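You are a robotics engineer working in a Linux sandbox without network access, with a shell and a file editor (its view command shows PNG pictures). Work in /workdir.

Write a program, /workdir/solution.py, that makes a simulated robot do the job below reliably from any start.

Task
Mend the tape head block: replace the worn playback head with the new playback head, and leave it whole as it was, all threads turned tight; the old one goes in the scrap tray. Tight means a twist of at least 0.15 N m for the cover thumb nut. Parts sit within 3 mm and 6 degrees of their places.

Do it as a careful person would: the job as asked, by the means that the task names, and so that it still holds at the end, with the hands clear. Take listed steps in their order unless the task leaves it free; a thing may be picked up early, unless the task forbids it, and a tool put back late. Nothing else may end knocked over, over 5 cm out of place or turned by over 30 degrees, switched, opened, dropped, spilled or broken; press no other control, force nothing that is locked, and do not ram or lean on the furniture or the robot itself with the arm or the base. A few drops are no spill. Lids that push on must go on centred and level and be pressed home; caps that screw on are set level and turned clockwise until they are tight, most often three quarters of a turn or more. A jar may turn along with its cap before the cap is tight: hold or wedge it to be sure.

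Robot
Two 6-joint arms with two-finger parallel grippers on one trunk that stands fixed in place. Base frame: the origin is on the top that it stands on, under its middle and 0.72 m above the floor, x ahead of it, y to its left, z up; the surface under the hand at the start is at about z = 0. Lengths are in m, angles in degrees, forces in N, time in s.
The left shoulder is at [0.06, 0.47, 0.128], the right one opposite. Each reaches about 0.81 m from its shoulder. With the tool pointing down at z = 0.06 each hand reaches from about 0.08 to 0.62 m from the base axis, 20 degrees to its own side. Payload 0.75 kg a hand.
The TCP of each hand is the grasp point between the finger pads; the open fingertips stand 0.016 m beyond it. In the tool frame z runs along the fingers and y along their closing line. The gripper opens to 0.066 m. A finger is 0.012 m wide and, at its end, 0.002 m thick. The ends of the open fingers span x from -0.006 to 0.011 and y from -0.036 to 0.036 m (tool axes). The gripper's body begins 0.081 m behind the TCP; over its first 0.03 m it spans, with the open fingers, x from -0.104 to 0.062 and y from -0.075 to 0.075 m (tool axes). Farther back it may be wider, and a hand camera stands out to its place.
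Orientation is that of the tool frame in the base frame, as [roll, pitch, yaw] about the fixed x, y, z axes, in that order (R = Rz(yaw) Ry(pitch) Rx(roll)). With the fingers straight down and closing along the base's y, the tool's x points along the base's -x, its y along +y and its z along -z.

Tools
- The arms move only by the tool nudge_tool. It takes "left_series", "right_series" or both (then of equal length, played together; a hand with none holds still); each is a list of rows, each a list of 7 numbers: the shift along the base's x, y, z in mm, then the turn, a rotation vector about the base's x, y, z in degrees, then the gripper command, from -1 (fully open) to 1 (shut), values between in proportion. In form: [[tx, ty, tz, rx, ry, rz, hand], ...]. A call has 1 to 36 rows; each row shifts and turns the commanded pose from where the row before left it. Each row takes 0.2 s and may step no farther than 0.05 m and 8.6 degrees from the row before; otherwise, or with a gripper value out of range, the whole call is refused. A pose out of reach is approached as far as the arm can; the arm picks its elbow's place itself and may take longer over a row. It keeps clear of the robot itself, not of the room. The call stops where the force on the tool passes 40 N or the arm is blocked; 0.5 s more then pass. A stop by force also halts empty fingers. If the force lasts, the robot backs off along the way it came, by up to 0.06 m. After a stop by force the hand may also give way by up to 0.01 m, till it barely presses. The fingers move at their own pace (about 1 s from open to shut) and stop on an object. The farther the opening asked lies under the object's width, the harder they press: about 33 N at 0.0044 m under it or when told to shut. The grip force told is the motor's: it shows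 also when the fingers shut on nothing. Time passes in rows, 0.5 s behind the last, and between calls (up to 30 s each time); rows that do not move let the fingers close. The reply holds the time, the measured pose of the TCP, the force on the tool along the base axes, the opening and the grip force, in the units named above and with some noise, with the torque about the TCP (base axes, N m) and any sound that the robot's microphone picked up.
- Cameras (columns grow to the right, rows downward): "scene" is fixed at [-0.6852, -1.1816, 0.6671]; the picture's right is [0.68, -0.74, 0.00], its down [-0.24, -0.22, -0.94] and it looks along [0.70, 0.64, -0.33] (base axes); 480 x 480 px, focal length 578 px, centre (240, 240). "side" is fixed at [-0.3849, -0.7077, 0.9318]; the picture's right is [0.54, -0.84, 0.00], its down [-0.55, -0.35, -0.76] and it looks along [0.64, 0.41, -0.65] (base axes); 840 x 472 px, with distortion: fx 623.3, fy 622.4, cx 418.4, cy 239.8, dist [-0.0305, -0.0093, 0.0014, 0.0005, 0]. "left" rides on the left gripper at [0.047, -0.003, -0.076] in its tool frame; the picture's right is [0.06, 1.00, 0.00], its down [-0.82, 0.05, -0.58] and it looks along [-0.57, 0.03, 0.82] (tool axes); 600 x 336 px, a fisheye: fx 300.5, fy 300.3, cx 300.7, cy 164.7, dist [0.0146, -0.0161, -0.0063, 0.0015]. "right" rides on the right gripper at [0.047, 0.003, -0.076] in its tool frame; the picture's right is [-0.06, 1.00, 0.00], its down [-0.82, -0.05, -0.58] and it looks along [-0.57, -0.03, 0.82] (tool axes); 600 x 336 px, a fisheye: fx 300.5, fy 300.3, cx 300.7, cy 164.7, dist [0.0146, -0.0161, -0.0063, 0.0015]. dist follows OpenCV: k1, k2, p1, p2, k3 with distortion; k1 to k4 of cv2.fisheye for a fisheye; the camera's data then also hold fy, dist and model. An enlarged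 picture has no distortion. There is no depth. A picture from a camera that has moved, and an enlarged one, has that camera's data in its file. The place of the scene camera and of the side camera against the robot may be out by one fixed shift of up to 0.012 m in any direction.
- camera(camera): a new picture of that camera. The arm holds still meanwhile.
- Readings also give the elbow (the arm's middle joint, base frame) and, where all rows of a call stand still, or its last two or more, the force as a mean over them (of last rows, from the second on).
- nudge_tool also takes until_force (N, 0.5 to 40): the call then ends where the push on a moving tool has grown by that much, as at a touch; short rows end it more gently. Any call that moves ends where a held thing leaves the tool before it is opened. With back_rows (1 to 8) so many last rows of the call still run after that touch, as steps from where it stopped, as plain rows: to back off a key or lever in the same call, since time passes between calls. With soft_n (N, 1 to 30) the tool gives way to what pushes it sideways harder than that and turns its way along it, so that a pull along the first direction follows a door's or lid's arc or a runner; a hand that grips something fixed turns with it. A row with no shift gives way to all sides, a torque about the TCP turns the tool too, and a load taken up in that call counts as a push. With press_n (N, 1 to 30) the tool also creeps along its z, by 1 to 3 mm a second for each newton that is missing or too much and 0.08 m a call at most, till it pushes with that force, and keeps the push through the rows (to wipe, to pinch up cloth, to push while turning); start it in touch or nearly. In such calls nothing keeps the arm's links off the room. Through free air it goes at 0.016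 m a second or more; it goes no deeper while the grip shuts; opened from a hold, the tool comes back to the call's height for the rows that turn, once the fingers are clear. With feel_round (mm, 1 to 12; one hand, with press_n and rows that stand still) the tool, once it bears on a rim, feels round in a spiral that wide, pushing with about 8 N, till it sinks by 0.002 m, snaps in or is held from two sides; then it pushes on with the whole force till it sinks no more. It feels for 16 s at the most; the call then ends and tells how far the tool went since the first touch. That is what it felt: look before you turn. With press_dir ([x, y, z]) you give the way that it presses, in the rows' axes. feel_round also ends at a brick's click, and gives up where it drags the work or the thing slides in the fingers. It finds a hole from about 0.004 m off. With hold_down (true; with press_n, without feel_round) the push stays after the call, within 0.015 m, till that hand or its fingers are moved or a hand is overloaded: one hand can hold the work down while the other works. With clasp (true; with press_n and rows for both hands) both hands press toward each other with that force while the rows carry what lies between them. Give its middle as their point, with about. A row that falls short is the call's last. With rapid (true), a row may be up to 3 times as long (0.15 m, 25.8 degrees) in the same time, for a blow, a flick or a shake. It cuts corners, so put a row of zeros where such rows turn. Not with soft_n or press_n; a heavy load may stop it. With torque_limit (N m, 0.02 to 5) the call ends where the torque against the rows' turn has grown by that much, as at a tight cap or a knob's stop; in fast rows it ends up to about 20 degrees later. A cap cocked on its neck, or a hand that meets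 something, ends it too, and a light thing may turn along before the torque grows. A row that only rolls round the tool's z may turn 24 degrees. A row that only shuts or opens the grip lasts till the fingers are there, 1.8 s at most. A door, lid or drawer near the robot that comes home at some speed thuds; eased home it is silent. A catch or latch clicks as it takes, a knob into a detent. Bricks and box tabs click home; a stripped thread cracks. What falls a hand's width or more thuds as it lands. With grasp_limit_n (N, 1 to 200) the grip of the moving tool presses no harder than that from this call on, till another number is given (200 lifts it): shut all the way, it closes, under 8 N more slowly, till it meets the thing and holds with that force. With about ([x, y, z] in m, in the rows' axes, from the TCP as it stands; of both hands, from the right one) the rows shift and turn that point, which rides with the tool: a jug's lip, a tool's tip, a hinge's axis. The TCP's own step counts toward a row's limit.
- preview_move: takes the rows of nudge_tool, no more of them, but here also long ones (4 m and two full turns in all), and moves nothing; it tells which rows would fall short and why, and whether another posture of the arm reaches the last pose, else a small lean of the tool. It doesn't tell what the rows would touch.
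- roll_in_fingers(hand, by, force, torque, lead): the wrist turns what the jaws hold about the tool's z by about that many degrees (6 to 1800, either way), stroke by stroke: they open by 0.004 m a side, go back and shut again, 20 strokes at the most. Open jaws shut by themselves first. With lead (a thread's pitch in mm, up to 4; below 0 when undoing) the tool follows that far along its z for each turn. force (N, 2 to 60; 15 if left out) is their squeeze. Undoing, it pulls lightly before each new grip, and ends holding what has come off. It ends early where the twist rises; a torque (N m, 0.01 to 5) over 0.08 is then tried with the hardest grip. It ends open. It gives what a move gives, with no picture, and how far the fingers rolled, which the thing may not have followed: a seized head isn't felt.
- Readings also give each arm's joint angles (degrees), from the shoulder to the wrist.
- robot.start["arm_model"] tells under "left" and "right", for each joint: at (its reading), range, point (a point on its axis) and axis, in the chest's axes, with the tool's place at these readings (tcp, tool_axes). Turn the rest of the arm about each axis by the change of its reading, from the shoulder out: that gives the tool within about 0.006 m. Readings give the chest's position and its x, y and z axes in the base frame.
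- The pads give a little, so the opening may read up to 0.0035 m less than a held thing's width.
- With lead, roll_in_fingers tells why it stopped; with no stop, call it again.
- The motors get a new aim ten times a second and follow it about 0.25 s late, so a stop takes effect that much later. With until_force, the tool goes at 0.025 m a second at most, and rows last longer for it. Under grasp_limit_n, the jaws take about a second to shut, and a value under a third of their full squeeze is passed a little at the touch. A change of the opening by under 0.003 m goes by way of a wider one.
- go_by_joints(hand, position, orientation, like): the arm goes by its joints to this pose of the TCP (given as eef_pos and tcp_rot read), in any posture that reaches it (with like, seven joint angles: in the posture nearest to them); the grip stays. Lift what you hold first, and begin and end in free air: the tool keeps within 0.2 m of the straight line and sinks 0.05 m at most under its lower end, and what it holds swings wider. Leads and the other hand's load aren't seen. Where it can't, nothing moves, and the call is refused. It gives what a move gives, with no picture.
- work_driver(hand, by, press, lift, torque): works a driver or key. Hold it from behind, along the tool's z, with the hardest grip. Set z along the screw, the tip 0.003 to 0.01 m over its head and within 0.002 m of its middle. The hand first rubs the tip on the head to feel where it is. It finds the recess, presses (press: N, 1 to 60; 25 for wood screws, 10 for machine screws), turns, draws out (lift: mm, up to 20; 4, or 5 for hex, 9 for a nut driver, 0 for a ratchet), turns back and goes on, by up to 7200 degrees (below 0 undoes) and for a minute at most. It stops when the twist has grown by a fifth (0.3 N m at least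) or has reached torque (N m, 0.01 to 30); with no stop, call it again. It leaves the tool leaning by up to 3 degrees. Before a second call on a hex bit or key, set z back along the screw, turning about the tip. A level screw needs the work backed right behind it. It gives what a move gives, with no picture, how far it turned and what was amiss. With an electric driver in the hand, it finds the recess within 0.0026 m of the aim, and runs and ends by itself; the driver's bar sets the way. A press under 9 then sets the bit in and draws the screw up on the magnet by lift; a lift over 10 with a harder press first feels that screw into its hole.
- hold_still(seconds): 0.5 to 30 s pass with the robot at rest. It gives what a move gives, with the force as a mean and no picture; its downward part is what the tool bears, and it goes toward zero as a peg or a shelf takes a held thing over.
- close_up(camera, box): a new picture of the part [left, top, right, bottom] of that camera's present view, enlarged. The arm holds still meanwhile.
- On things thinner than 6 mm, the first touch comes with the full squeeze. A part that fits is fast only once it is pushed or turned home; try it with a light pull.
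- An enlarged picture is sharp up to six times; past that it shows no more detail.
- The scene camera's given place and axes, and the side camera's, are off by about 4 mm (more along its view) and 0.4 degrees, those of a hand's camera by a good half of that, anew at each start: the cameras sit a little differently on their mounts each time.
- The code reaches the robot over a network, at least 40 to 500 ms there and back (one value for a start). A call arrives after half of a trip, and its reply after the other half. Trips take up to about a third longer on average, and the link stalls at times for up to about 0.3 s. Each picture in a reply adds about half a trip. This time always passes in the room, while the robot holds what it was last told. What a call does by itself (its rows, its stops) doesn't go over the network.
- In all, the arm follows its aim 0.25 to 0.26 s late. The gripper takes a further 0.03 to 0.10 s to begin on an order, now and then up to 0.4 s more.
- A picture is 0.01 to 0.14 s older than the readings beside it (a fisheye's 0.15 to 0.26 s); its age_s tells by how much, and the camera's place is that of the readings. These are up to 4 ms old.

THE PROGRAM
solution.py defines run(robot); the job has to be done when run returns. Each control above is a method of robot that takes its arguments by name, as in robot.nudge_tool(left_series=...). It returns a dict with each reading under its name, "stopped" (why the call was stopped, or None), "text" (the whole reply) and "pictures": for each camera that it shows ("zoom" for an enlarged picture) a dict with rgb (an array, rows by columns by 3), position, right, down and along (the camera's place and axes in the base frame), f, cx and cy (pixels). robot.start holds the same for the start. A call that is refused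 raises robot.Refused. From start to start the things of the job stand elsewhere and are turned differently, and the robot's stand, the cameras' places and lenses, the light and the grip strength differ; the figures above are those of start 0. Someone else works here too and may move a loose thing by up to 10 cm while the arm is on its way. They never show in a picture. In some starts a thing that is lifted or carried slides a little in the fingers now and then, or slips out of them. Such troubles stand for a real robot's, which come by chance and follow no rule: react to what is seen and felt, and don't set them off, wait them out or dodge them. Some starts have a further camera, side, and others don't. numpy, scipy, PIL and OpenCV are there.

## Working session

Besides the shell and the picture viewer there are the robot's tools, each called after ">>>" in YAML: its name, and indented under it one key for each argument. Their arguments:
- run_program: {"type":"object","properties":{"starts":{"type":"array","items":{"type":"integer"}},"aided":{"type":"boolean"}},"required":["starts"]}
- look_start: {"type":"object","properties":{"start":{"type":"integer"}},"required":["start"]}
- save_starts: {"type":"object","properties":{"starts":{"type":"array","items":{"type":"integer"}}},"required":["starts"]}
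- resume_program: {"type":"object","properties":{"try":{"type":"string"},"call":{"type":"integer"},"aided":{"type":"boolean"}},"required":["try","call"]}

Start 0 reads:
time: 0.0
left_eef_pos: [0.3968, 0.4695, 0.2918]
left_tcp_rot: [179.9, -0.6, -179.9]
left_contact_force: [0.5, 0.2, -0.4]
left_wrist_torque: [0.0, 0.05, 0.03]
left_finger_gap: 0.0659
left_grasp_force: 0.0
left_joint angles: [0.1, -2.8, 0.0, 81.0, -0.1, 102.3, 0.1]
left_elbow: [0.1064, 0.4692, 0.4326]
right_eef_pos: [0.3103, -0.3572, 0.297]
right_tcp_rot: [-179.7, -0.5, 180.0]
right_contact_force: [0.8, 0.1, 0.0]
right_wrist_torque: [0.0, 0.0, 0.0]
right_finger_gap: 0.066
right_grasp_force: 0.0
right_joint angles: [24.3, -14.3, 0.0, 92.1, 0.0, 102.8, 24.2]
right_elbow: [0.0459, -0.4755, 0.4324]
chest position: [-0.0, -0.0001, 0.1278]
chest axes: [[1.0, 0.0, 0.0], [0.0, 1.0, 0.0], [0.0, 0.0, 1.0]]
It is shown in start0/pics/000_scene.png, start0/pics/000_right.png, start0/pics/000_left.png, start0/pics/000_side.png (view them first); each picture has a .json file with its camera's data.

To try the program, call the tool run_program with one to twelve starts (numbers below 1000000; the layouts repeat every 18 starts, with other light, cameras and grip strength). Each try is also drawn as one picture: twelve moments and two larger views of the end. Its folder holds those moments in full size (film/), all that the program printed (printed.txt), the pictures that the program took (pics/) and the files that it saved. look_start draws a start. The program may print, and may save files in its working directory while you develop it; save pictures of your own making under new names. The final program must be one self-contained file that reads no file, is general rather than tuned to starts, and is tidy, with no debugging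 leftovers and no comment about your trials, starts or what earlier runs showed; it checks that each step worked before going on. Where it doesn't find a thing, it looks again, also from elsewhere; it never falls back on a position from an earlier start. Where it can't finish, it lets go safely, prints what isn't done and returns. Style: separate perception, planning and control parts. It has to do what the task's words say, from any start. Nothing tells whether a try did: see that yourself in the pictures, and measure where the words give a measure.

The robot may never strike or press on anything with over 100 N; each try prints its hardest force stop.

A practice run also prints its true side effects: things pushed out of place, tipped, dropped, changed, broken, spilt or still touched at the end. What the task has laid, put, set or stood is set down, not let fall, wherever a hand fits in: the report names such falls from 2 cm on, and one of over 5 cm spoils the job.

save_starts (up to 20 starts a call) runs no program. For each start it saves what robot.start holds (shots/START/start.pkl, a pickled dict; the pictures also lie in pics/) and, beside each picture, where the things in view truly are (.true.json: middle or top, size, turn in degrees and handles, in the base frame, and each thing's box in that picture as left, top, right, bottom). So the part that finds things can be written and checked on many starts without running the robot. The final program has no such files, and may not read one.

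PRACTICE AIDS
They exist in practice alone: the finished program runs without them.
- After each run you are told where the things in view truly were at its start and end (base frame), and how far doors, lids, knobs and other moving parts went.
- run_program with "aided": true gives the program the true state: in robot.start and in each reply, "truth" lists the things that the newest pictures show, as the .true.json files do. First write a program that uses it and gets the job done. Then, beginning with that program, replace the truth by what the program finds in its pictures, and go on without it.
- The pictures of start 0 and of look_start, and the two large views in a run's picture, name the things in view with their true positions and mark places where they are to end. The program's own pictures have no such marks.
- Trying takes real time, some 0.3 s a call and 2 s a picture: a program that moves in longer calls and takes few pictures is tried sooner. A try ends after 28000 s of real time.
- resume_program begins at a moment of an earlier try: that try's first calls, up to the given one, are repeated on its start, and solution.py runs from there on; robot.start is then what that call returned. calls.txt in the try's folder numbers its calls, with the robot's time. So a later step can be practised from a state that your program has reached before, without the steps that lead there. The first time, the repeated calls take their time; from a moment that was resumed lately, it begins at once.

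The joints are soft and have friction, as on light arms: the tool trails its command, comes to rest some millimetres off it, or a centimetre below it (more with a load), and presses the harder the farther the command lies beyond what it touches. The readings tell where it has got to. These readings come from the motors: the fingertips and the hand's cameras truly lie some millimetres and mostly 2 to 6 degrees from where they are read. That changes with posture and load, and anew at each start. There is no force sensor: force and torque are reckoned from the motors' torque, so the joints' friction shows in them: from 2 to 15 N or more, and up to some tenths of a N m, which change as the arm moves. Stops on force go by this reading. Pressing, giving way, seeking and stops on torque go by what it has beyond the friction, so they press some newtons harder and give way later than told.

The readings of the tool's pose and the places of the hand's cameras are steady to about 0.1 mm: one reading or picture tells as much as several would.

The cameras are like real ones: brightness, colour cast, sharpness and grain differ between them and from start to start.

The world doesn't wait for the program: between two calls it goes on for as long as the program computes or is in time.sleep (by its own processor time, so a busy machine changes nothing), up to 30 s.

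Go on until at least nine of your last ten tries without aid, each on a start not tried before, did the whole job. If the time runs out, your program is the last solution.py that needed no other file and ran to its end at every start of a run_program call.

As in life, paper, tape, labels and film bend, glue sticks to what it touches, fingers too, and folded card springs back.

```bash
cd /workdir; ls -laR . | head -50; cat start0/pics/*.json; nproc; free -g
```

```text
.:
total 16
drwxr-xr-x  4 agent agent 4096 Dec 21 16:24 .
drwxr-xr-x 22 root  root  4096 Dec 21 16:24 ..
drwxr-xr-x  2 agent agent 4096 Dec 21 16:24 pics
drwxr-xr-x  3 agent agent 4096 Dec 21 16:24 start0

./pics:
total 8
drwxr-xr-x 2 agent agent 4096 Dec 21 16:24 .
drwxr-xr-x 4 agent agent 4096 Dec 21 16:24 ..

./start0:
total 12
drwxr-xr-x 3 agent agent 4096 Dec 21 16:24 .
drwxr-xr-x 4 agent agent 4096 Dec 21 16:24 ..
drwxr-xr-x 2 agent agent 4096 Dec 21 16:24 pics

./start0/pics:
total 1408
drwxr-xr-x 2 agent agent   4096 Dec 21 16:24 .
drwxr-xr-x 3 agent agent   4096 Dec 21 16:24 ..
-rw-r--r-- 1 agent agent    274 Jan  1  1970 000_left.json
-rw-r--r-- 1 agent agent 216226 Jan  1  1970 000_left.png
-rw-r--r-- 1 agent agent    277 Jan  1  1970 000_right.json
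-rw-r--r-- 1 agent agent 242233 Jan  1  1970 000_right.png
-rw-r--r-- 1 agent agent    200 Jan  1  1970 000_scene.json
-rw-r--r-- 1 agent agent 376985 Jan  1  1970 000_scene.png
-rw-r--r-- 1 agent agent    278 Jan  1  1970 000_side.json
-rw-r--r-- 1 agent agent 572827 Jan  1  1970 000_side.png
{"position": [0.3497, 0.4673, 0.3688], "right": [-0.0624, 0.998, 0.0011], "down": [0.8227, 0.0508, 0.5662], "along": [0.5651, 0.0363, -0.8243], "f": 300.5, "cx": 300.7, "cy": 164.7, "fy": 300.3, "dist": [0.0146, -0.0161, -0.0063, 0.0015], "model": "fisheye", "age_s": 0.214}{"position": [0.2633, -0.3537, 0.3743], "right": [0.0577, 0.9983, -0.0058], "down": [0.822, -0.0443, 0.5678], "along": [0.5665, -0.0376, -0.8231], "f": 300.5, "cx": 300.7, "cy": 164.7, "fy": 300.3, "dist": [0.0146, -0.0161, -0.0063, 0.0015], "model": "fisheye", "age_s": 0.183}{"position": [-0.6852, -1.1816, 0.6671], "right": [0.6756, -0.7373, 0.0], "down": [-0.2415, -0.2213, -0.9448], "along": [0.6966, 0.6383, -0.3276], "f": 578.3, "cx": 240.0, "cy": 240.0, "age_s": 0.097}{"position": [-0.3849, -0.7077, 0.9318], "right": [0.5399, -0.8417, 0.0], "down": [-0.5461, -0.3503, -0.761], "along": [0.6406, 0.4109, -0.6487], "f": 623.3, "cx": 418.4, "cy": 239.8, "fy": 622.4, "dist": [-0.0305, -0.0093, 0.0014, 0.0005, 0], "model": "radial", "age_s": 0.084}2
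               total        used        free      shared  buff/cache   available
Mem:               3           0           3           0           0           3
Swap:              0           0           0
```

View /workdir/start0/pics/000_scene.png

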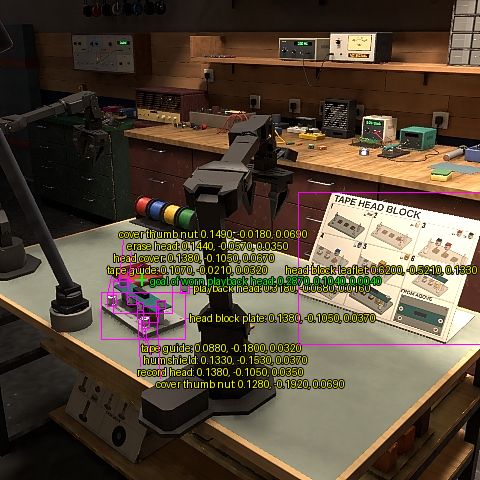

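View /workdir/start0/pics/000_right.png

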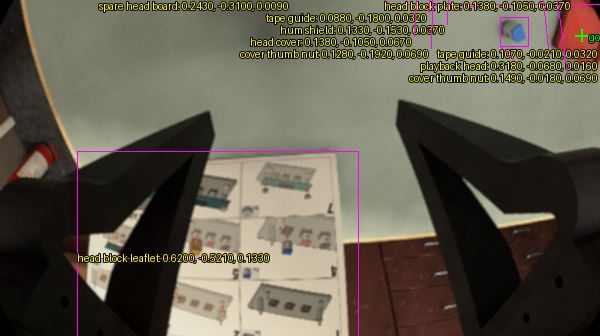

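View /workdir/start0/pics/000_left.png

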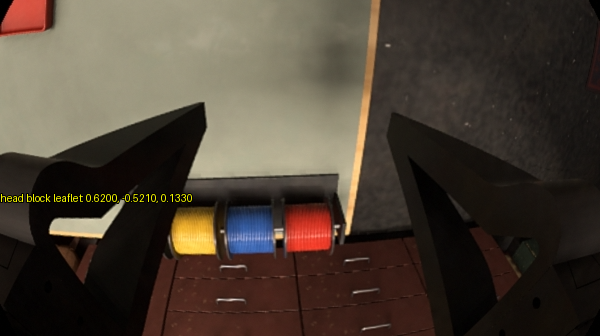

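View /workdir/start0/pics/000_side.png

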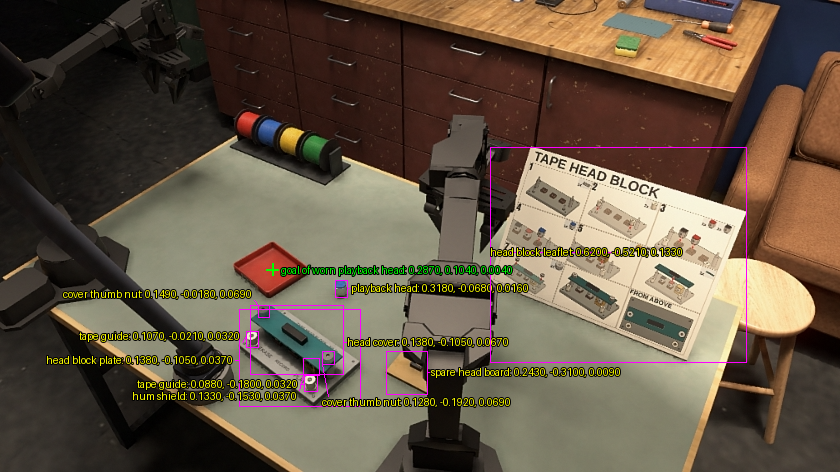

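>>> save_starts:
  starts: [0,1,2,3,4,5,6,7,8,9,10,11,12,13,14,15,16,17]

```text
shots/0: start.pkl, pics/000_scene.true.json, pics/000_right.true.json, pics/000_left.true.json, pics/000_side.true.json
shots/1: start.pkl, pics/000_scene.true.json, pics/000_right.true.json, pics/000_left.true.json, pics/000_side.true.json
shots/2: start.pkl, pics/000_scene.true.json, pics/000_right.true.json, pics/000_left.true.json, pics/000_side.true.json
shots/3: start.pkl, pics/000_scene.true.json, pics/000_right.true.json, pics/000_left.true.json, pics/000_side.true.json
shots/4: start.pkl, pics/000_scene.true.json, pics/000_right.true.json, pics/000_left.true.json, pics/000_side.true.json
shots/5: start.pkl, pics/000_scene.true.json, pics/000_right.true.json, pics/000_left.true.json, pics/000_side.true.json
shots/6: start.pkl, pics/000_scene.true.json, pics/000_right.true.json, pics/000_left.true.json, pics/000_side.true.json
shots/7: start.pkl, pics/000_scene.true.json, pics/000_right.true.json, pics/000_left.true.json, pics/000_side.true.json
shots/8: start.pkl, pics/000_scene.true.json, pics/000_right.true.json, pics/000_left.true.json, pics/000_side.true.json
shots/9: start.pkl, pics/000_scene.true.json, pics/000_right.true.json, pics/000_left.true.json, pics/000_side.true.json
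shots/10: start.pkl, pics/000_scene.true.json, pics/000_right.true.json, pics/000_left.true.json, pics/000_side.true.json
shots/11: start.pkl, pics/000_scene.true.json, pics/000_right.true.json, pics/000_left.true.json, pics/000_side.true.json
shots/12: start.pkl, pics/000_scene.true.json, pics/000_right.true.json, pics/000_left.true.json, pics/000_side.true.json
shots/13: start.pkl, pics/000_scene.true.json, pics/000_right.true.json, pics/000_left.true.json, pics/000_side.true.json
shots/14: start.pkl, pics/000_scene.true.json, pics/000_right.true.json, pics/000_left.true.json, pics/000_side.true.json
shots/15: start.pkl, pics/000_scene.true.json, pics/000_right.true.json, pics/000_left.true.json, pics/000_side.true.json
shots/16: start.pkl, pics/000_scene.true.json, pics/000_right.true.json, pics/000_left.true.json, pics/000_side.true.json
shots/17: start.pkl, pics/000_scene.true.json, pics/000_right.true.json, pics/000_left.true.json, pics/000_side.true.json
```

```bash
cd /workdir; ls shots/0 shots/0/pics shots/1/pics; cat shots/0/pics/000_side.true.json; echo; python3 -c "
import pickle
d=pickle.load(open('shots/0/start.pkl','rb'))
for k,v in d.items():
    if k=='pictures':
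        for c,p in v.items(): print(c,{a:(b if a!='rgb' else b.shape) for a,b in p.items()})
    else: print(k,v)
"; python3 --version; pip list 2>/dev/null
```

```text
shots/0:
pics
start.pkl

shots/0/pics:
000_left.json
000_left.png
000_left.true.json
000_right.json
000_right.png
000_right.true.json
000_scene.json
000_scene.png
000_scene.true.json
000_side.json
000_side.png
000_side.true.json

shots/1/pics:
000_left.json
000_left.png
000_left.true.json
000_right.json
000_right.png
000_right.true.json
000_scene.json
000_scene.png
000_scene.true.json
000_side.json
000_side.png
000_side.true.json
{"time_s": 0.0, "things": [{"name": "head block plate", "centre": [0.138, -0.105, 0.037], "size": [0.21, 0.12, 0.074], "yaw": -97.0, "tilt": 0, "foot_top_z": [0.0, 0.074], "box": [239, 309, 360, 406]}, {"name": "tape guide", "centre": [0.107, -0.021, 0.032], "size": [0.019, 0.019, 0.022], "yaw": -97.0, "tilt": 0, "foot_top_z": [0.021, 0.043], "box": [246, 331, 258, 347]}, {"name": "tape guide", "centre": [0.088, -0.18, 0.032], "size": [0.019, 0.019, 0.022], "yaw": -97.0, "tilt": 0, "foot_top_z": [0.021, 0.043], "box": [304, 375, 317, 391]}, {"name": "hum shield", "centre": [0.133, -0.153, 0.037], "size": [0.031, 0.031, 0.039], "yaw": -97.0, "tilt": 0, "foot_top_z": [0.017, 0.056], "box": [303, 358, 319, 375]}, {"name": "head cover", "centre": [0.138, -0.105, 0.067], "size": [0.2, 0.048, 0.018], "yaw": -97.0, "tilt": 0, "foot_top_z": [0.058, 0.076], "box": [250, 305, 343, 374]}, {"name": "erase head", "centre": [0.144, -0.057, 0.035], "size": [0.022, 0.022, 0.032], "yaw": -97.0, "tilt": 0, "foot_top_z": [0.019, 0.051]}, {"name": "record head", "centre": [0.138, -0.105, 0.035], "size": [0.022, 0.022, 0.032], "yaw": -97.0, "tilt": 0, "foot_top_z": [0.019, 0.051]}, {"name": "playback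 head", "centre": [0.318, -0.068, 0.016], "size": [0.022, 0.022, 0.032], "yaw": 35.0, "tilt": 0, "foot_top_z": [0.0, 0.032], "box": [335, 280, 347, 297]}, {"name": "cover thumb nut", "centre": [0.149, -0.018, 0.069], "size": [0.022, 0.022, 0.015], "yaw": -97.0, "tilt": 0, "foot_top_z": [0.062, 0.077], "box": [258, 305, 269, 317]}, {"name": "cover thumb nut", "centre": [0.128, -0.192, 0.069], "size": [0.022, 0.022, 0.015], "yaw": -97.0, "tilt": 0, "foot_top_z": [0.062, 0.077], "box": [322, 351, 334, 364]}, {"name": "scrap", "top": [0.287, 0.104, 0.004], "size": [0.124, 0.104], "yaw": -101.0}, {"name": "spare head board", "centre": [0.243, -0.31, 0.009], "size": [0.09, 0.09, 0.018], "yaw": -89.0, "tilt": 0, "foot_top_z": [0.0, 0.018], "box": [386, 351, 427, 394]}, {"name": "head block leaflet", "centre": [0.62, -0.521, 0.133], "size": [0.42, 0.193, 0.265], "yaw": -89.0, "tilt": 0, "foot_top_z": [0.0, 0.265], "box": [490, 147, 746, 362]}]}
stopped None
text time: 0.0
left_eef_pos: [0.3968, 0.4695, 0.2918]
left_tcp_rot: [179.9, -0.6, -179.9]
left_contact_force: [0.5, 0.2, -0.4]
left_wrist_torque: [0.0, 0.05, 0.03]
left_finger_gap: 0.0659
left_grasp_force: 0.0
left_joint angles: [0.1, -2.8, 0.0, 81.0, -0.1, 102.3, 0.1]
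left_elbow: [0.1064, 0.4692, 0.4326]
right_eef_pos: [0.3103, -0.3572, 0.297]
right_tcp_rot: [-179.7, -0.5, 180.0]
right_contact_force: [0.8, 0.1, 0.0]
right_wrist_torque: [0.0, 0.0, 0.0]
right_finger_gap: 0.066
right_grasp_force: 0.0
right_joint angles: [24.3, -14.3, 0.0, 92.1, 0.0, 102.8, 24.2]
right_elbow: [0.0459, -0.4755, 0.4324]
chest position: [-0.0, -0.0001, 0.1278]
chest axes: [[1.0, 0.0, 0.0], [0.0, 1.0, 0.0], [0.0, 0.0, 1.0]]
time 0.0
left_eef_pos [0.3968, 0.4695, 0.2918]
left_tcp_rot [179.9, -0.6, -179.9]
left_contact_force [0.5, 0.2, -0.4]
left_wrist_torque [0.0, 0.05, 0.03]
left_finger_gap 0.0659
left_grasp_force 0.0
left_joint angles [0.1, -2.8, 0.0, 81.0, -0.1, 102.3, 0.1]
left_elbow [0.1064, 0.4692, 0.4326]
right_eef_pos [0.3103, -0.3572, 0.297]
right_tcp_rot [-179.7, -0.5, 180.0]
right_contact_force [0.8, 0.1, 0.0]
right_wrist_torque [0.0, 0.0, 0.0]
right_finger_gap 0.066
right_grasp_force 0.0
right_joint angles [24.3, -14.3, 0.0, 92.1, 0.0, 102.8, 24.2]
right_elbow [0.0459, -0.4755, 0.4324]
chest position [-0.0, -0.0001, 0.1278]
chest axes [[1.0, 0.0, 0.0], [0.0, 1.0, 0.0], [0.0, 0.0, 1.0]]
scene {'position': array([-0.6852, -1.1816,  0.6671]), 'right': array([ 0.6756, -0.7373,  0.    ]), 'down': array([-0.2415, -0.2213, -0.9448]), 'along': array([ 0.6966,  0.6383, -0.3276]), 'f': 578.3, 'cx': 240.0, 'cy': 240.0, 'age_s': 0.097, 'rgb': (480, 480, 3)}
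right {'position': array([ 0.2633, -0.3537,  0.3743]), 'right': array([ 0.0577,  0.9983, -0.0058]), 'down': array([ 0.822 , -0.0443,  0.5678]), 'along': array([ 0.5665, -0.0376, -0.8231]), 'f': 300.5, 'cx': 300.7, 'cy': 164.7, 'fy': 300.3, 'dist': array([ 0.0146, -0.0161, -0.0063,  0.0015]), 'model': 'fisheye', 'age_s': 0.183, 'rgb': (336, 600, 3)}
left {'position': array([0.3497, 0.4673, 0.3688]), 'right': array([-0.0624,  0.998 ,  0.0011]), 'down': array([0.8227, 0.0508, 0.5662]), 'along': array([ 0.5651,  0.0363, -0.8243]), 'f': 300.5, 'cx': 300.7, 'cy': 164.7, 'fy': 300.3, 'dist': array([ 0.0146, -0.0161, -0.0063,  0.0015]), 'model': 'fisheye', 'age_s': 0.214, 'rgb': (336, 600, 3)}
side {'position': array([-0.3849, -0.7077,  0.9318]), 'right': array([ 0.5399, -0.8417,  0.    ]), 'down': array([-0.5461, -0.3503, -0.761 ]), 'along': array([ 0.6406,  0.4109, -0.6487]), 'f': 623.3, 'cx': 418.4, 'cy': 239.8, 'fy': 622.4, 'dist': array([-0.0305, -0.0093,  0.0014,  0.0005,  0.    ]), 'model': 'radial', 'age_s': 0.084, 'rgb': (472, 840, 3)}
arm_model {'left': {'at': [0.12, -2.76, 0.0, 81.03, -0.06, 102.34, 0.15], 'range': [[-175.0, 175.0], [-104.0, 70.0], [0.0, 0.0], [2.0, 178.0], [-175.0, 175.0], [-105.0, 126.0], [-175.0, 175.0]], 'point': [[0.06, 0.47, -0.048], [0.06, 0.47, 0.0], [0.06, 0.47, 0.0], [0.1051, 0.4699, 0.3026], [0.3009, 0.4695, 0.3432], [0.3988, 0.4693, 0.3635], [0.3977, 0.4694, 0.2588]], 'axis': [[0.0, 0.0, -1.0], [0.0022, 1.0, 0.0], [0.0, 0.0, 0.0], [0.0022, 1.0, 0.0], [-0.9791, 0.0021, -0.2032], [0.002, 1.0, 0.001], [0.0107, -0.001, 0.9999]], 'slides': [False, False, False, False, False, False, False], 'tcp': [0.3967, 0.4695, 0.1638], 'tool_axes': [[-1.0, -0.0015, 0.0099], [-0.0014, 1.0, 0.001], [-0.0099, 0.001, -1.0]]}, 'right': {'at': [24.34, -14.33, 0.0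, 92.14, -0.04, 102.79, 24.24], 'range': [[-175.0, 175.0], [-104.0, 70.0], [0.0, 0.0], [2.0, 178.0], [-175.0, 175.0], [-105.0, 126.0], [-175.0, 175.0]], 'point': [[0.06, -0.47, -0.048], [0.06, -0.47, 0.0], [0.06, -0.47, 0.0], [0.0449, -0.4768, 0.3054], [0.2231, -0.3962, 0.3476], [0.3121, -0.356, 0.3688], [0.3111, -0.3565, 0.264]], 'axis': [[0.0, 0.0, 1.0], [-0.4122, 0.9111, 0.0], [0.0, 0.0, 0.0], [-0.4122, 0.9111, 0.0], [0.8906, 0.4029, 0.211], [-0.412, 0.9112, -0.0008], [-0.0093, -0.005, -0.9999]], 'slides': [False, False, False, False, False, False, False], 'tcp': [0.3103, -0.357, 0.169], 'tool_axes': [[-1.0, -0.0007, 0.0085], [-0.0008, 1.0, -0.005], [-0.0085, -0.005, -1.0]]}}
Python 3.13.15
```

```bash
cd /workdir; python3 -c "
import json,glob,pickle
for s in range(18):
    d=pickle.load(open(f'shots/{s}/start.pkl','rb'))
    print('==',s,[k for k in d if k in('scene','side','left','right')], d['left_eef_pos'],d['right_eef_pos'], d['chest position'],d['scene']['position'],d['side']['position'] if 'side' in d else None, d['scene']['f'])
    seen={}
    for f in glob.glob(f'shots/{s}/pics/*.true.json'):
        for t in json.load(open(f))['things']:
            seen[(t['name'],tuple(t.get('centre',t.get('top'))))]=t
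    for k,t in sorted(seen.items()):
        print('  ',k,t['size'],t['yaw'])
" > /tmp/all.txt; grep -v "guide\|nut" /tmp/all.txt; python3 -c "
import numpy,scipy,cv2,PIL;print(numpy.__version__,scipy.__version__,cv2.__version__,PIL.__version__)
import matplotlib"
```

```text
2.3.5 1.16.1 4.12.0 12.3.0Traceback (most recent call last):
  File "<string>", line 5, in <module>
    print('==',s,[k for k in d if k in('scene','side','left','right')], d['left_eef_pos'],d['right_eef_pos'], d['chest position'],d['scene']['position'],d['side']['position'] if 'side' in d else None, d['scene']['f'])
                                                                                                                                  ~^^^^^^^^^
KeyError: 'scene'
Traceback (most recent call last):
  File "<string>", line 3, in <module>
    import matplotlib
ModuleNotFoundError: No module named 'matplotlib'
```

```bash
cd /workdir; python3 -c "
import json,glob,pickle
for s in range(18):
    d=pickle.load(open(f'shots/{s}/start.pkl','rb'))
    p=d['pictures']
    print('==',s,list(p), d['left_eef_pos'],d['right_eef_pos'], d['chest position'],p['scene']['position'],p['side']['position'] if 'side' in p else None, p['scene']['f'], d['arm_model']['right']['point'][0])
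    seen={}
    for f in glob.glob(f'shots/{s}/pics/*.true.json'):
        for t in json.load(open(f))['things']:
            seen[(t['name'],tuple(t.get('centre',t.get('top'))))]=t
    for k,t in sorted(seen.items()):
        print('  ',k,t['size'],t['yaw'])
" > /tmp/all.txt; grep -v "guide\|nut" /tmp/all.txt
```

```text
== 0 ['scene', 'right', 'left', 'side'] [0.3968, 0.4695, 0.2918] [0.3103, -0.3572, 0.297] [-0.0, -0.0001, 0.1278] [-0.6852 -1.1816  0.6671] [-0.3849 -0.7077  0.9318] 578.3 [0.06, -0.47, -0.048]
   ('erase head', (0.144, -0.057, 0.035)) [0.022, 0.022, 0.032] -97.0
   ('head block leaflet', (0.62, -0.521, 0.133)) [0.42, 0.193, 0.265] -89.0
   ('head block plate', (0.138, -0.105, 0.037)) [0.21, 0.12, 0.074] -97.0
   ('head cover', (0.138, -0.105, 0.067)) [0.2, 0.048, 0.018] -97.0
   ('hum shield', (0.133, -0.153, 0.037)) [0.031, 0.031, 0.039] -97.0
   ('playback head', (0.318, -0.068, 0.016)) [0.022, 0.022, 0.032] 35.0
   ('record head', (0.138, -0.105, 0.035)) [0.022, 0.022, 0.032] -97.0
   ('scrap', (0.287, 0.104, 0.004)) [0.124, 0.104] -101.0
   ('spare head board', (0.243, -0.31, 0.009)) [0.09, 0.09, 0.018] -89.0
== 1 ['scene', 'right', 'left', 'side'] [0.3649, 0.2045, 0.2255] [0.287, -0.0417, 0.2685] [0.0, -0.0001, 0.128] [1.5728 0.387  0.746 ] [0.481  0.136  1.2061] 416.4 [0.06, -0.47, -0.048]
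   ('erase head', (0.331, -0.006, 0.035)) [0.022, 0.022, 0.032] 72.0
   ('head block plate', (0.346, 0.04, 0.037)) [0.21, 0.12, 0.074] 72.0
   ('head cover', (0.346, 0.04, 0.067)) [0.2, 0.048, 0.018] 72.0
   ('hum shield', (0.361, 0.085, 0.037)) [0.031, 0.031, 0.039] 72.0
   ('playback head', (0.455, 0.161, 0.016)) [0.022, 0.022, 0.032] 143.0
   ('record head', (0.346, 0.04, 0.035)) [0.022, 0.022, 0.032] 72.0
   ('scrap', (0.128, 0.177, 0.004)) [0.124, 0.104] 31.0
   ('scrap tray', (0.128, 0.177, 0.011)) [0.13, 0.11, 0.022] 31.0
   ('spare head board', (0.396, 0.325, 0.009)) [0.09, 0.09, 0.018] 36.0
== 2 ['scene', 'right', 'left', 'side'] [0.3958, 0.4709, 0.2045] [0.2715, -0.3183, 0.3544] [0.0001, -0.0001, 0.128] [-0.4888 -0.8517  0.3337] [0.2721 0.1573 1.1798] 408.1 [0.06, -0.47, -0.048]
   ('erase head', (0.172, -0.063, 0.035)) [0.022, 0.022, 0.032] -74.0
   ('head block leaflet', (0.455, -0.522, 0.133)) [0.42, 0.193, 0.265] -110.0
   ('head block plate', (0.186, -0.109, 0.037)) [0.21, 0.12, 0.074] -74.0
   ('head cover', (0.186, -0.109, 0.067)) [0.2, 0.048, 0.018] -74.0
   ('hum shield', (0.199, -0.156, 0.037)) [0.031, 0.031, 0.039] -74.0
   ('playback head', (0.099, -0.257, 0.016)) [0.022, 0.022, 0.032] -84.0
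   ('record head', (0.186, -0.109, 0.035)) [0.022, 0.022, 0.032] -74.0
   ('scrap', (0.204, 0.129, 0.004)) [0.124, 0.104] -76.0
   ('scrap tray', (0.204, 0.129, 0.011)) [0.13, 0.11, 0.022] -76.0
   ('spare head board', (0.197, -0.322, 0.009)) [0.09, 0.09, 0.018] -83.0
   ('worn playback head', (0.199, -0.156, 0.035)) [0.022, 0.022, 0.032] -74.0
== 3 ['scene', 'right', 'left', 'side'] [0.3509, 0.05, 0.2237] [0.2781, -0.2195, 0.3232] [0.0, -0.0, 0.1281] [-0.3269  0.4903  0.3949] [ 0.0632 -0.4492  1.0238] 572.3 [0.06, -0.47, -0.048]
   ('erase head', (0.288, -0.068, 0.035)) [0.022, 0.022, 0.032] -98.0
   ('head block leaflet', (0.562, -0.413, 0.133)) [0.42, 0.193, 0.265] -93.0
   ('head block plate', (0.281, -0.115, 0.037)) [0.21, 0.12, 0.074] -98.0
   ('head cover', (0.281, -0.115, 0.067)) [0.2, 0.048, 0.018] -98.0
   ('hum shield', (0.274, -0.163, 0.037)) [0.031, 0.031, 0.039] -98.0
   ('playback head', (0.318, -0.365, 0.011)) [0.022, 0.022, 0.032] 42.0
   ('record head', (0.281, -0.115, 0.035)) [0.022, 0.022, 0.032] -98.0
   ('scrap', (0.256, 0.117, 0.004)) [0.124, 0.104] -80.0
   ('scrap tray', (0.256, 0.117, 0.011)) [0.13, 0.11, 0.022] -80.0
   ('spare head board', (0.328, -0.297, 0.009)) [0.09, 0.09, 0.018] -99.0
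   ('worn playback head', (0.274, -0.163, 0.035)) [0.022, 0.022, 0.032] -98.0
== 4 ['scene', 'right', 'left', 'side'] [0.2902, 0.006, 0.2233] [0.3902, -0.3848, 0.2584] [0.0, -0.0001, 0.128] [-0.7112 -0.8928  0.6282] [-0.1232 -0.1635  1.0064] 556.3 [0.06, -0.47, -0.048]
   ('erase head', (0.258, -0.053, 0.035)) [0.022, 0.022, 0.032] -102.0
   ('head block leaflet', (0.559, -0.466, 0.133)) [0.42, 0.193, 0.265] -104.0
   ('head block plate', (0.248, -0.1, 0.037)) [0.21, 0.12, 0.074] -102.0
   ('head cover', (0.248, -0.1, 0.067)) [0.2, 0.048, 0.018] -102.0
   ('hum shield', (0.238, -0.147, 0.037)) [0.031, 0.031, 0.039] -102.0
   ('playback head', (0.371, -0.088, 0.016)) [0.022, 0.022, 0.032] 86.0
   ('record head', (0.248, -0.1, 0.035)) [0.022, 0.022, 0.032] -102.0
   ('scrap', (0.266, 0.114, 0.004)) [0.124, 0.104] -85.0
   ('scrap tray', (0.266, 0.114, 0.011)) [0.13, 0.11, 0.022] -85.0
   ('spare head board', (0.344, -0.298, 0.009)) [0.09, 0.09, 0.018] -85.0
   ('worn playback head', (0.238, -0.147, 0.035)) [0.022, 0.022, 0.032] -102.0
== 5 ['scene', 'right', 'left', 'side'] [0.3438, 0.0857, 0.2239] [0.2699, -0.1076, 0.2749] [-0.0001, -0.0001, 0.1279] [-0.4198 -0.897   0.4233] [-0.1034  0.0054  1.0782] 420.2 [0.06, -0.47, -0.048]
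   ('erase head', (0.168, 0.001, 0.035)) [0.022, 0.022, 0.032] -46.0
   ('head block plate', (0.202, -0.034, 0.037)) [0.21, 0.12, 0.074] -46.0
   ('head cover', (0.202, -0.034, 0.067)) [0.2, 0.048, 0.018] -46.0
   ('hum shield', (0.235, -0.068, 0.037)) [0.031, 0.031, 0.039] -46.0
   ('playback head', (0.38, -0.121, 0.016)) [0.022, 0.022, 0.032] -77.0
   ('record head', (0.202, -0.034, 0.035)) [0.022, 0.022, 0.032] -46.0
   ('scrap', (0.256, 0.179, 0.004)) [0.124, 0.104] -105.0
   ('scrap tray', (0.256, 0.179, 0.011)) [0.13, 0.11, 0.022] -105.0
   ('spare head board', (0.343, -0.279, 0.009)) [0.09, 0.09, 0.018] -64.0
   ('worn playback head', (0.235, -0.068, 0.035)) [0.022, 0.022, 0.032] -46.0
== 6 ['scene', 'right', 'left', 'side'] [0.3403, 0.0995, 0.2478] [0.3131, -0.1651, 0.2251] [-0.0001, 0.0002, 0.1279] [-0.2016  0.6326  0.4739] [ 0.0151 -0.2284  1.0676] 538.7 [0.06, -0.47, -0.048]
   ('erase head', (0.195, 0.005, 0.035)) [0.022, 0.022, 0.032] -123.0
   ('head block leaflet', (0.512, -0.402, 0.133)) [0.42, 0.193, 0.265] -105.0
   ('head block plate', (0.169, -0.035, 0.037)) [0.21, 0.12, 0.074] -123.0
   ('head cover', (0.169, -0.035, 0.067)) [0.2, 0.048, 0.018] -123.0
   ('hum shield', (0.143, -0.075, 0.037)) [0.031, 0.031, 0.039] -123.0
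   ('playback head', (0.306, -0.018, 0.016)) [0.022, 0.022, 0.032] -18.0
   ('record head', (0.169, -0.035, 0.035)) [0.022, 0.022, 0.032] -123.0
   ('scrap', (0.215, 0.17, 0.004)) [0.124, 0.104] -94.0
   ('scrap tray', (0.215, 0.17, 0.011)) [0.13, 0.11, 0.022] -94.0
   ('spare head board', (0.275, -0.266, 0.009)) [0.09, 0.09, 0.018] -84.0
   ('worn playback head', (0.143, -0.075, 0.035)) [0.022, 0.022, 0.032] -123.0
== 7 ['scene', 'right', 'left', 'side'] [0.2902, 0.0077, 0.223] [0.2871, -0.3042, 0.3274] [0.0, -0.0, 0.1281] [ 0.101  -1.101   0.5052] [-0.1397 -0.2311  1.3874] 593.6 [0.06, -0.47, -0.048]
   ('erase head', (0.317, -0.11, 0.035)) [0.022, 0.022, 0.032] -42.0
   ('head block leaflet', (0.549, -0.517, 0.133)) [0.42, 0.193, 0.265] -90.0
   ('head block plate', (0.353, -0.142, 0.037)) [0.21, 0.12, 0.074] -42.0
   ('head cover', (0.353, -0.142, 0.067)) [0.2, 0.048, 0.018] -42.0
   ('hum shield', (0.388, -0.174, 0.037)) [0.031, 0.031, 0.039] -42.0
   ('playback head', (0.347, -0.313, 0.025)) [0.022, 0.022, 0.032] 35.0
   ('record head', (0.353, -0.142, 0.035)) [0.022, 0.022, 0.032] -42.0
   ('scrap', (0.269, 0.081, 0.004)) [0.124, 0.104] -98.0
   ('scrap tray', (0.269, 0.081, 0.011)) [0.13, 0.11, 0.022] -98.0
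   ('spare head board', (0.311, -0.335, 0.009)) [0.09, 0.09, 0.018] -106.0
   ('worn playback head', (0.388, -0.174, 0.035)) [0.022, 0.022, 0.032] -42.0
== 8 ['scene', 'right', 'left', 'side'] [0.2899, 0.0204, 0.2239] [0.3194, -0.2703, 0.3054] [-0.0001, -0.0002, 0.1279] [-0.2834  0.5872  0.3595] [-0.1043 -0.0805  1.0229] 527.2 [0.06, -0.47, -0.048]
   ('erase head', (0.151, -0.03, 0.035)) [0.022, 0.022, 0.032] -89.0
   ('head block leaflet', (0.485, -0.406, 0.133)) [0.42, 0.193, 0.265] -104.0
   ('head block plate', (0.152, -0.078, 0.037)) [0.21, 0.12, 0.074] -89.0
   ('head cover', (0.152, -0.078, 0.067)) [0.2, 0.048, 0.018] -89.0
   ('hum shield', (0.153, -0.126, 0.037)) [0.031, 0.031, 0.039] -89.0
   ('playback head', (0.277, -0.108, 0.016)) [0.022, 0.022, 0.032] -128.0
   ('record head', (0.152, -0.078, 0.035)) [0.022, 0.022, 0.032] -89.0
   ('scrap', (0.207, 0.132, 0.004)) [0.124, 0.104] -104.0
   ('scrap tray', (0.207, 0.132, 0.011)) [0.13, 0.11, 0.022] -104.0
   ('spare head board', (0.169, -0.298, 0.009)) [0.09, 0.09, 0.018] -118.0
   ('worn playback head', (0.153, -0.126, 0.035)) [0.022, 0.022, 0.032] -89.0
== 9 ['scene', 'right', 'left', 'side'] [0.3167, 0.1577, 0.2255] [0.3961, -0.4706, 0.2214] [-0.0001, 0.0, 0.1281] [-0.2082 -0.6155  0.372 ] [1.426  0.1059 0.5407] 427.4 [0.06, -0.47, -0.048]
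   ('erase head', (0.279, -0.045, 0.035)) [0.022, 0.022, 0.032] 32.0
   ('head block plate', (0.32, -0.02, 0.037)) [0.21, 0.12, 0.074] 32.0
   ('head cover', (0.32, -0.02, 0.067)) [0.2, 0.048, 0.018] 32.0
   ('hum shield', (0.361, 0.005, 0.037)) [0.031, 0.031, 0.039] 32.0
   ('playback head', (0.388, 0.182, 0.011)) [0.022, 0.022, 0.032] 163.0
   ('record head', (0.32, -0.02, 0.035)) [0.022, 0.022, 0.032] 32.0
   ('scrap', (0.172, 0.137, 0.004)) [0.124, 0.104] 96.0
   ('scrap tray', (0.172, 0.137, 0.011)) [0.13, 0.11, 0.022] 96.0
   ('spare head board', (0.431, 0.256, 0.009)) [0.09, 0.09, 0.018] 50.0
   ('worn playback head', (0.361, 0.005, 0.035)) [0.022, 0.022, 0.032] 32.0
== 10 ['scene', 'right', 'left', 'side'] [0.3255, 0.2627, 0.247] [0.3516, -0.0445, 0.224] [0.0001, 0.0001, 0.128] [-1.3907  1.2855  0.9375] [-0.2195 -0.7738  0.8555] 659.4 [0.06, -0.47, -0.048]
   ('erase head', (0.136, 0.074, 0.035)) [0.022, 0.022, 0.032] -95.0
   ('head block leaflet', (0.548, -0.417, 0.133)) [0.42, 0.193, 0.265] -78.0
   ('head block plate', (0.132, 0.027, 0.037)) [0.21, 0.12, 0.074] -95.0
   ('head cover', (0.132, 0.027, 0.067)) [0.2, 0.048, 0.018] -95.0
   ('hum shield', (0.128, -0.021, 0.037)) [0.031, 0.031, 0.039] -95.0
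   ('playback head', (0.349, 0.122, 0.016)) [0.022, 0.022, 0.032] -166.0
   ('record head', (0.132, 0.027, 0.035)) [0.022, 0.022, 0.032] -95.0
   ('scrap', (0.275, 0.22, 0.004)) [0.124, 0.104] -90.0
   ('scrap tray', (0.275, 0.22, 0.011)) [0.13, 0.11, 0.022] -90.0
   ('spare head board', (0.315, -0.202, 0.009)) [0.09, 0.09, 0.018] -71.0
== 11 ['scene', 'right', 'left', 'side'] [0.3428, 0.0889, 0.2248] [0.3143, -0.1643, 0.2636] [0.0, -0.0001, 0.1279] [-0.4494  0.5145  0.4848] [-0.1476 -0.1407  1.0528] 606.5 [0.06, -0.47, -0.048]
   ('erase head', (0.204, 0.013, 0.035)) [0.022, 0.022, 0.032] -99.0
   ('head block leaflet', (0.431, -0.36, 0.133)) [0.42, 0.193, 0.265] -85.0
   ('head block plate', (0.197, -0.034, 0.037)) [0.21, 0.12, 0.074] -99.0
   ('head cover', (0.197, -0.034, 0.067)) [0.2, 0.048, 0.018] -99.0
   ('hum shield', (0.19, -0.082, 0.037)) [0.031, 0.031, 0.039] -99.0
   ('playback head', (0.09, -0.249, 0.011)) [0.022, 0.022, 0.032] -4.0
   ('record head', (0.197, -0.034, 0.035)) [0.022, 0.022, 0.032] -99.0
   ('scrap', (0.13, 0.179, 0.004)) [0.124, 0.104] -73.0
   ('scrap tray', (0.13, 0.179, 0.011)) [0.13, 0.11, 0.022] -73.0
   ('spare head board', (0.164, -0.234, 0.009)) [0.09, 0.09, 0.018] -60.0
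   ('worn playback head', (0.19, -0.082, 0.035)) [0.022, 0.022, 0.032] -99.0
== 12 ['scene', 'right', 'left', 'side'] [0.3488, 0.0633, 0.2236] [0.4031, -0.3548, 0.2497] [-0.0001, 0.0, 0.1279] [-0.62    0.738   0.5935] [-0.038  -0.2866  1.146 ] 659.4 [0.06, -0.47, -0.048]
   ('erase head', (0.252, -0.064, 0.035)) [0.022, 0.022, 0.032] -138.0
   ('head block leaflet', (0.56, -0.548, 0.133)) [0.42, 0.193, 0.265] -88.0
   ('head block plate', (0.217, -0.097, 0.037)) [0.21, 0.12, 0.074] -138.0
   ('head cover', (0.217, -0.097, 0.067)) [0.2, 0.048, 0.018] -138.0
   ('hum shield', (0.181, -0.129, 0.037)) [0.031, 0.031, 0.039] -138.0
   ('playback head', (0.351, -0.269, 0.016)) [0.022, 0.022, 0.032] -101.0
   ('record head', (0.217, -0.097, 0.035)) [0.022, 0.022, 0.032] -138.0
   ('scrap', (0.217, 0.114, 0.004)) [0.124, 0.104] -102.0
   ('scrap tray', (0.217, 0.114, 0.011)) [0.13, 0.11, 0.022] -102.0
   ('spare head board', (0.209, -0.286, 0.009)) [0.09, 0.09, 0.018] -73.0
   ('worn playback head', (0.181, -0.129, 0.035)) [0.022, 0.022, 0.032] -138.0
== 13 ['scene', 'right', 'left', 'side'] [0.396, 0.4696, 0.2053] [0.2798, -0.3119, 0.3435] [-0.0001, 0.0, 0.128] [-0.5745  1.0964  0.5651] [-0.549   0.4687  1.3053] 560.2 [0.06, -0.47, -0.048]
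   ('erase head', (0.204, -0.11, 0.035)) [0.022, 0.022, 0.032] -127.0
   ('head block leaflet', (0.528, -0.464, 0.133)) [0.42, 0.193, 0.265] -82.0
   ('head block plate', (0.175, -0.149, 0.037)) [0.21, 0.12, 0.074] -127.0
   ('head cover', (0.175, -0.149, 0.067)) [0.2, 0.048, 0.018] -127.0
   ('hum shield', (0.146, -0.187, 0.037)) [0.031, 0.031, 0.039] -127.0
   ('playback head', (0.181, -0.392, 0.016)) [0.022, 0.022, 0.032] -47.0
   ('record head', (0.175, -0.149, 0.035)) [0.022, 0.022, 0.032] -127.0
   ('scrap', (0.245, 0.057, 0.004)) [0.124, 0.104] -85.0
   ('short diffuser block', (0.29, 0.486, -0.148)) [0.04, 0.04, 0.055] -92.0
   ('spare head board', (0.304, -0.377, 0.009)) [0.09, 0.09, 0.018] -76.0
   ('tall diffuser block', (0.366, 0.486, -0.123)) [0.04, 0.04, 0.105] -86.0
   ('worn playback head', (0.146, -0.187, 0.035)) [0.022, 0.022, 0.032] -127.0
== 14 ['scene', 'right', 'left', 'side'] [0.3962, 0.4701, 0.2465] [0.2545, -0.3697, 0.2513] [-0.0001, 0.0001, 0.128] [-0.4671 -1.0452  0.4366] [-0.2722 -0.7397  1.032 ] 432.3 [0.06, -0.47, -0.048]
   ('erase head', (0.115, -0.116, 0.035)) [0.022, 0.022, 0.032] -86.0
   ('head block leaflet', (0.499, -0.578, 0.133)) [0.42, 0.193, 0.265] -88.0
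   ('head block plate', (0.118, -0.163, 0.037)) [0.21, 0.12, 0.074] -86.0
   ('head cover', (0.118, -0.163, 0.067)) [0.2, 0.048, 0.018] -86.0
   ('hum shield', (0.122, -0.211, 0.037)) [0.031, 0.031, 0.039] -86.0
   ('playback head', (0.311, -0.268, 0.016)) [0.022, 0.022, 0.032] 69.0
   ('record head', (0.118, -0.163, 0.035)) [0.022, 0.022, 0.032] -86.0
   ('scrap', (0.293, 0.001, 0.004)) [0.124, 0.104] 97.0
   ('scrap tray', (0.293, 0.001, 0.011)) [0.13, 0.11, 0.022] 97.0
   ('spare head board', (0.231, -0.36, 0.009)) [0.09, 0.09, 0.018] -112.0
== 15 ['scene', 'right', 'left', 'side'] [0.346, 0.0775, 0.2239] [0.3081, -0.175, 0.2754] [0.0001, 0.0001, 0.1279] [-0.5179  0.4695  0.3984] [-0.1183 -0.3141  1.0721] 545.8 [0.06, -0.47, -0.048]
   ('erase head', (0.206, -0.011, 0.035)) [0.022, 0.022, 0.032] -106.0
   ('head block leaflet', (0.476, -0.407, 0.133)) [0.42, 0.193, 0.265] -81.0
   ('head block plate', (0.193, -0.057, 0.037)) [0.21, 0.12, 0.074] -106.0
   ('head cover', (0.193, -0.057, 0.067)) [0.2, 0.048, 0.018] -106.0
   ('hum shield', (0.18, -0.103, 0.037)) [0.031, 0.031, 0.039] -106.0
   ('playback head', (0.36, -0.146, 0.016)) [0.022, 0.022, 0.032] 159.0
   ('record head', (0.193, -0.057, 0.035)) [0.022, 0.022, 0.032] -106.0
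   ('scrap', (0.212, 0.181, 0.004)) [0.124, 0.104] -92.0
   ('scrap tray', (0.212, 0.181, 0.011)) [0.13, 0.11, 0.022] -92.0
   ('spare head board', (0.248, -0.261, 0.009)) [0.09, 0.09, 0.018] -116.0
   ('worn playback head', (0.18, -0.103, 0.035)) [0.022, 0.022, 0.032] -106.0
== 16 ['scene', 'right', 'left', 'side'] [0.3209, 0.1502, 0.2258] [0.3387, -0.1036, 0.2236] [0.0001, -0.0001, 0.1279] [-0.363   0.5393  0.4621] [-0.0109 -0.212   1.0989] 657.6 [0.06, -0.47, -0.048]
   ('erase head', (0.252, 0.061, 0.035)) [0.022, 0.022, 0.032] -85.0
   ('head block leaflet', (0.605, -0.402, 0.133)) [0.42, 0.193, 0.265] -86.0
   ('head block plate', (0.256, 0.013, 0.037)) [0.21, 0.12, 0.074] -85.0
   ('head cover', (0.256, 0.013, 0.067)) [0.2, 0.048, 0.018] -85.0
   ('hum shield', (0.26, -0.035, 0.037)) [0.031, 0.031, 0.039] -85.0
   ('playback head', (0.343, -0.194, 0.011)) [0.022, 0.022, 0.032] 96.0
   ('record head', (0.256, 0.013, 0.035)) [0.022, 0.022, 0.032] -85.0
   ('scrap', (0.307, 0.207, 0.004)) [0.124, 0.104] -85.0
   ('scrap tray', (0.307, 0.207, 0.011)) [0.13, 0.11, 0.022] -85.0
   ('spare head board', (0.268, -0.183, 0.009)) [0.09, 0.09, 0.018] -86.0
   ('worn playback head', (0.26, -0.035, 0.035)) [0.022, 0.022, 0.032] -85.0
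== 17 ['scene', 'right', 'left', 'side'] [0.3288, 0.1303, 0.2254] [0.3416, -0.0924, 0.2239] [0.0001, -0.0, 0.1279] [1.6911 0.7063 0.3968] [ 0.7927 -0.0202  1.0697] 627.7 [0.06, -0.47, -0.048]
   ('erase head', (0.261, 0.022, 0.035)) [0.022, 0.022, 0.032] -26.0
   ('head block plate', (0.304, 0.001, 0.037)) [0.21, 0.12, 0.074] -26.0
   ('head cover', (0.304, 0.001, 0.067)) [0.2, 0.048, 0.018] -26.0
   ('hum shield', (0.347, -0.021, 0.037)) [0.031, 0.031, 0.039] -26.0
   ('playback head', (0.344, 0.34, 0.016)) [0.022, 0.022, 0.032] -23.0
   ('record head', (0.304, 0.001, 0.035)) [0.022, 0.022, 0.032] -26.0
   ('scrap tray', (0.132, 0.147, 0.011)) [0.13, 0.11, 0.022] 124.0
   ('spare head board', (0.437, 0.279, 0.009)) [0.09, 0.09, 0.018] 45.0
```

```bash
cd /workdir; mkdir -p dev; python3 -c "
from PIL import Image
import numpy as np
for name,cam in [('side','side'),('scene','scene')]:
    ims=[Image.open(f'shots/{s}/pics/000_{cam}.png').convert('RGB') for s in range(18)]
    print([i.size for i in ims])
    if cam=='side':
        for g in range(3):
            W=Image.new('RGB',(1680,1416))
            for k in range(6):
                W.paste(ims[g*6+k],((k%2)*840,(k//2)*472))
            W.save(f'dev/side{g}.png')
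    else:
        for g in range(2):
            W=Image.new('RGB',(1440,1440))
            for k in range(9):
                W.paste(ims[g*9+k],((k%3)*480,(k//3)*480))
            W.save(f'dev/scene{g}.png')
"
```

```text
[(840, 472), (840, 472), (840, 472), (840, 472), (840, 472), (840, 472), (840, 472), (840, 472), (840, 472), (840, 472), (840, 472), (840, 472), (840, 472), (840, 472), (840, 472), (840, 472), (840, 472), (840, 472)]
[(480, 480), (480, 480), (480, 480), (480, 480), (480, 480), (480, 480), (480, 480), (480, 480), (480, 480), (480, 480), (480, 480), (480, 480), (480, 480), (480, 480), (480, 480), (480, 480), (480, 480), (480, 480)]
```

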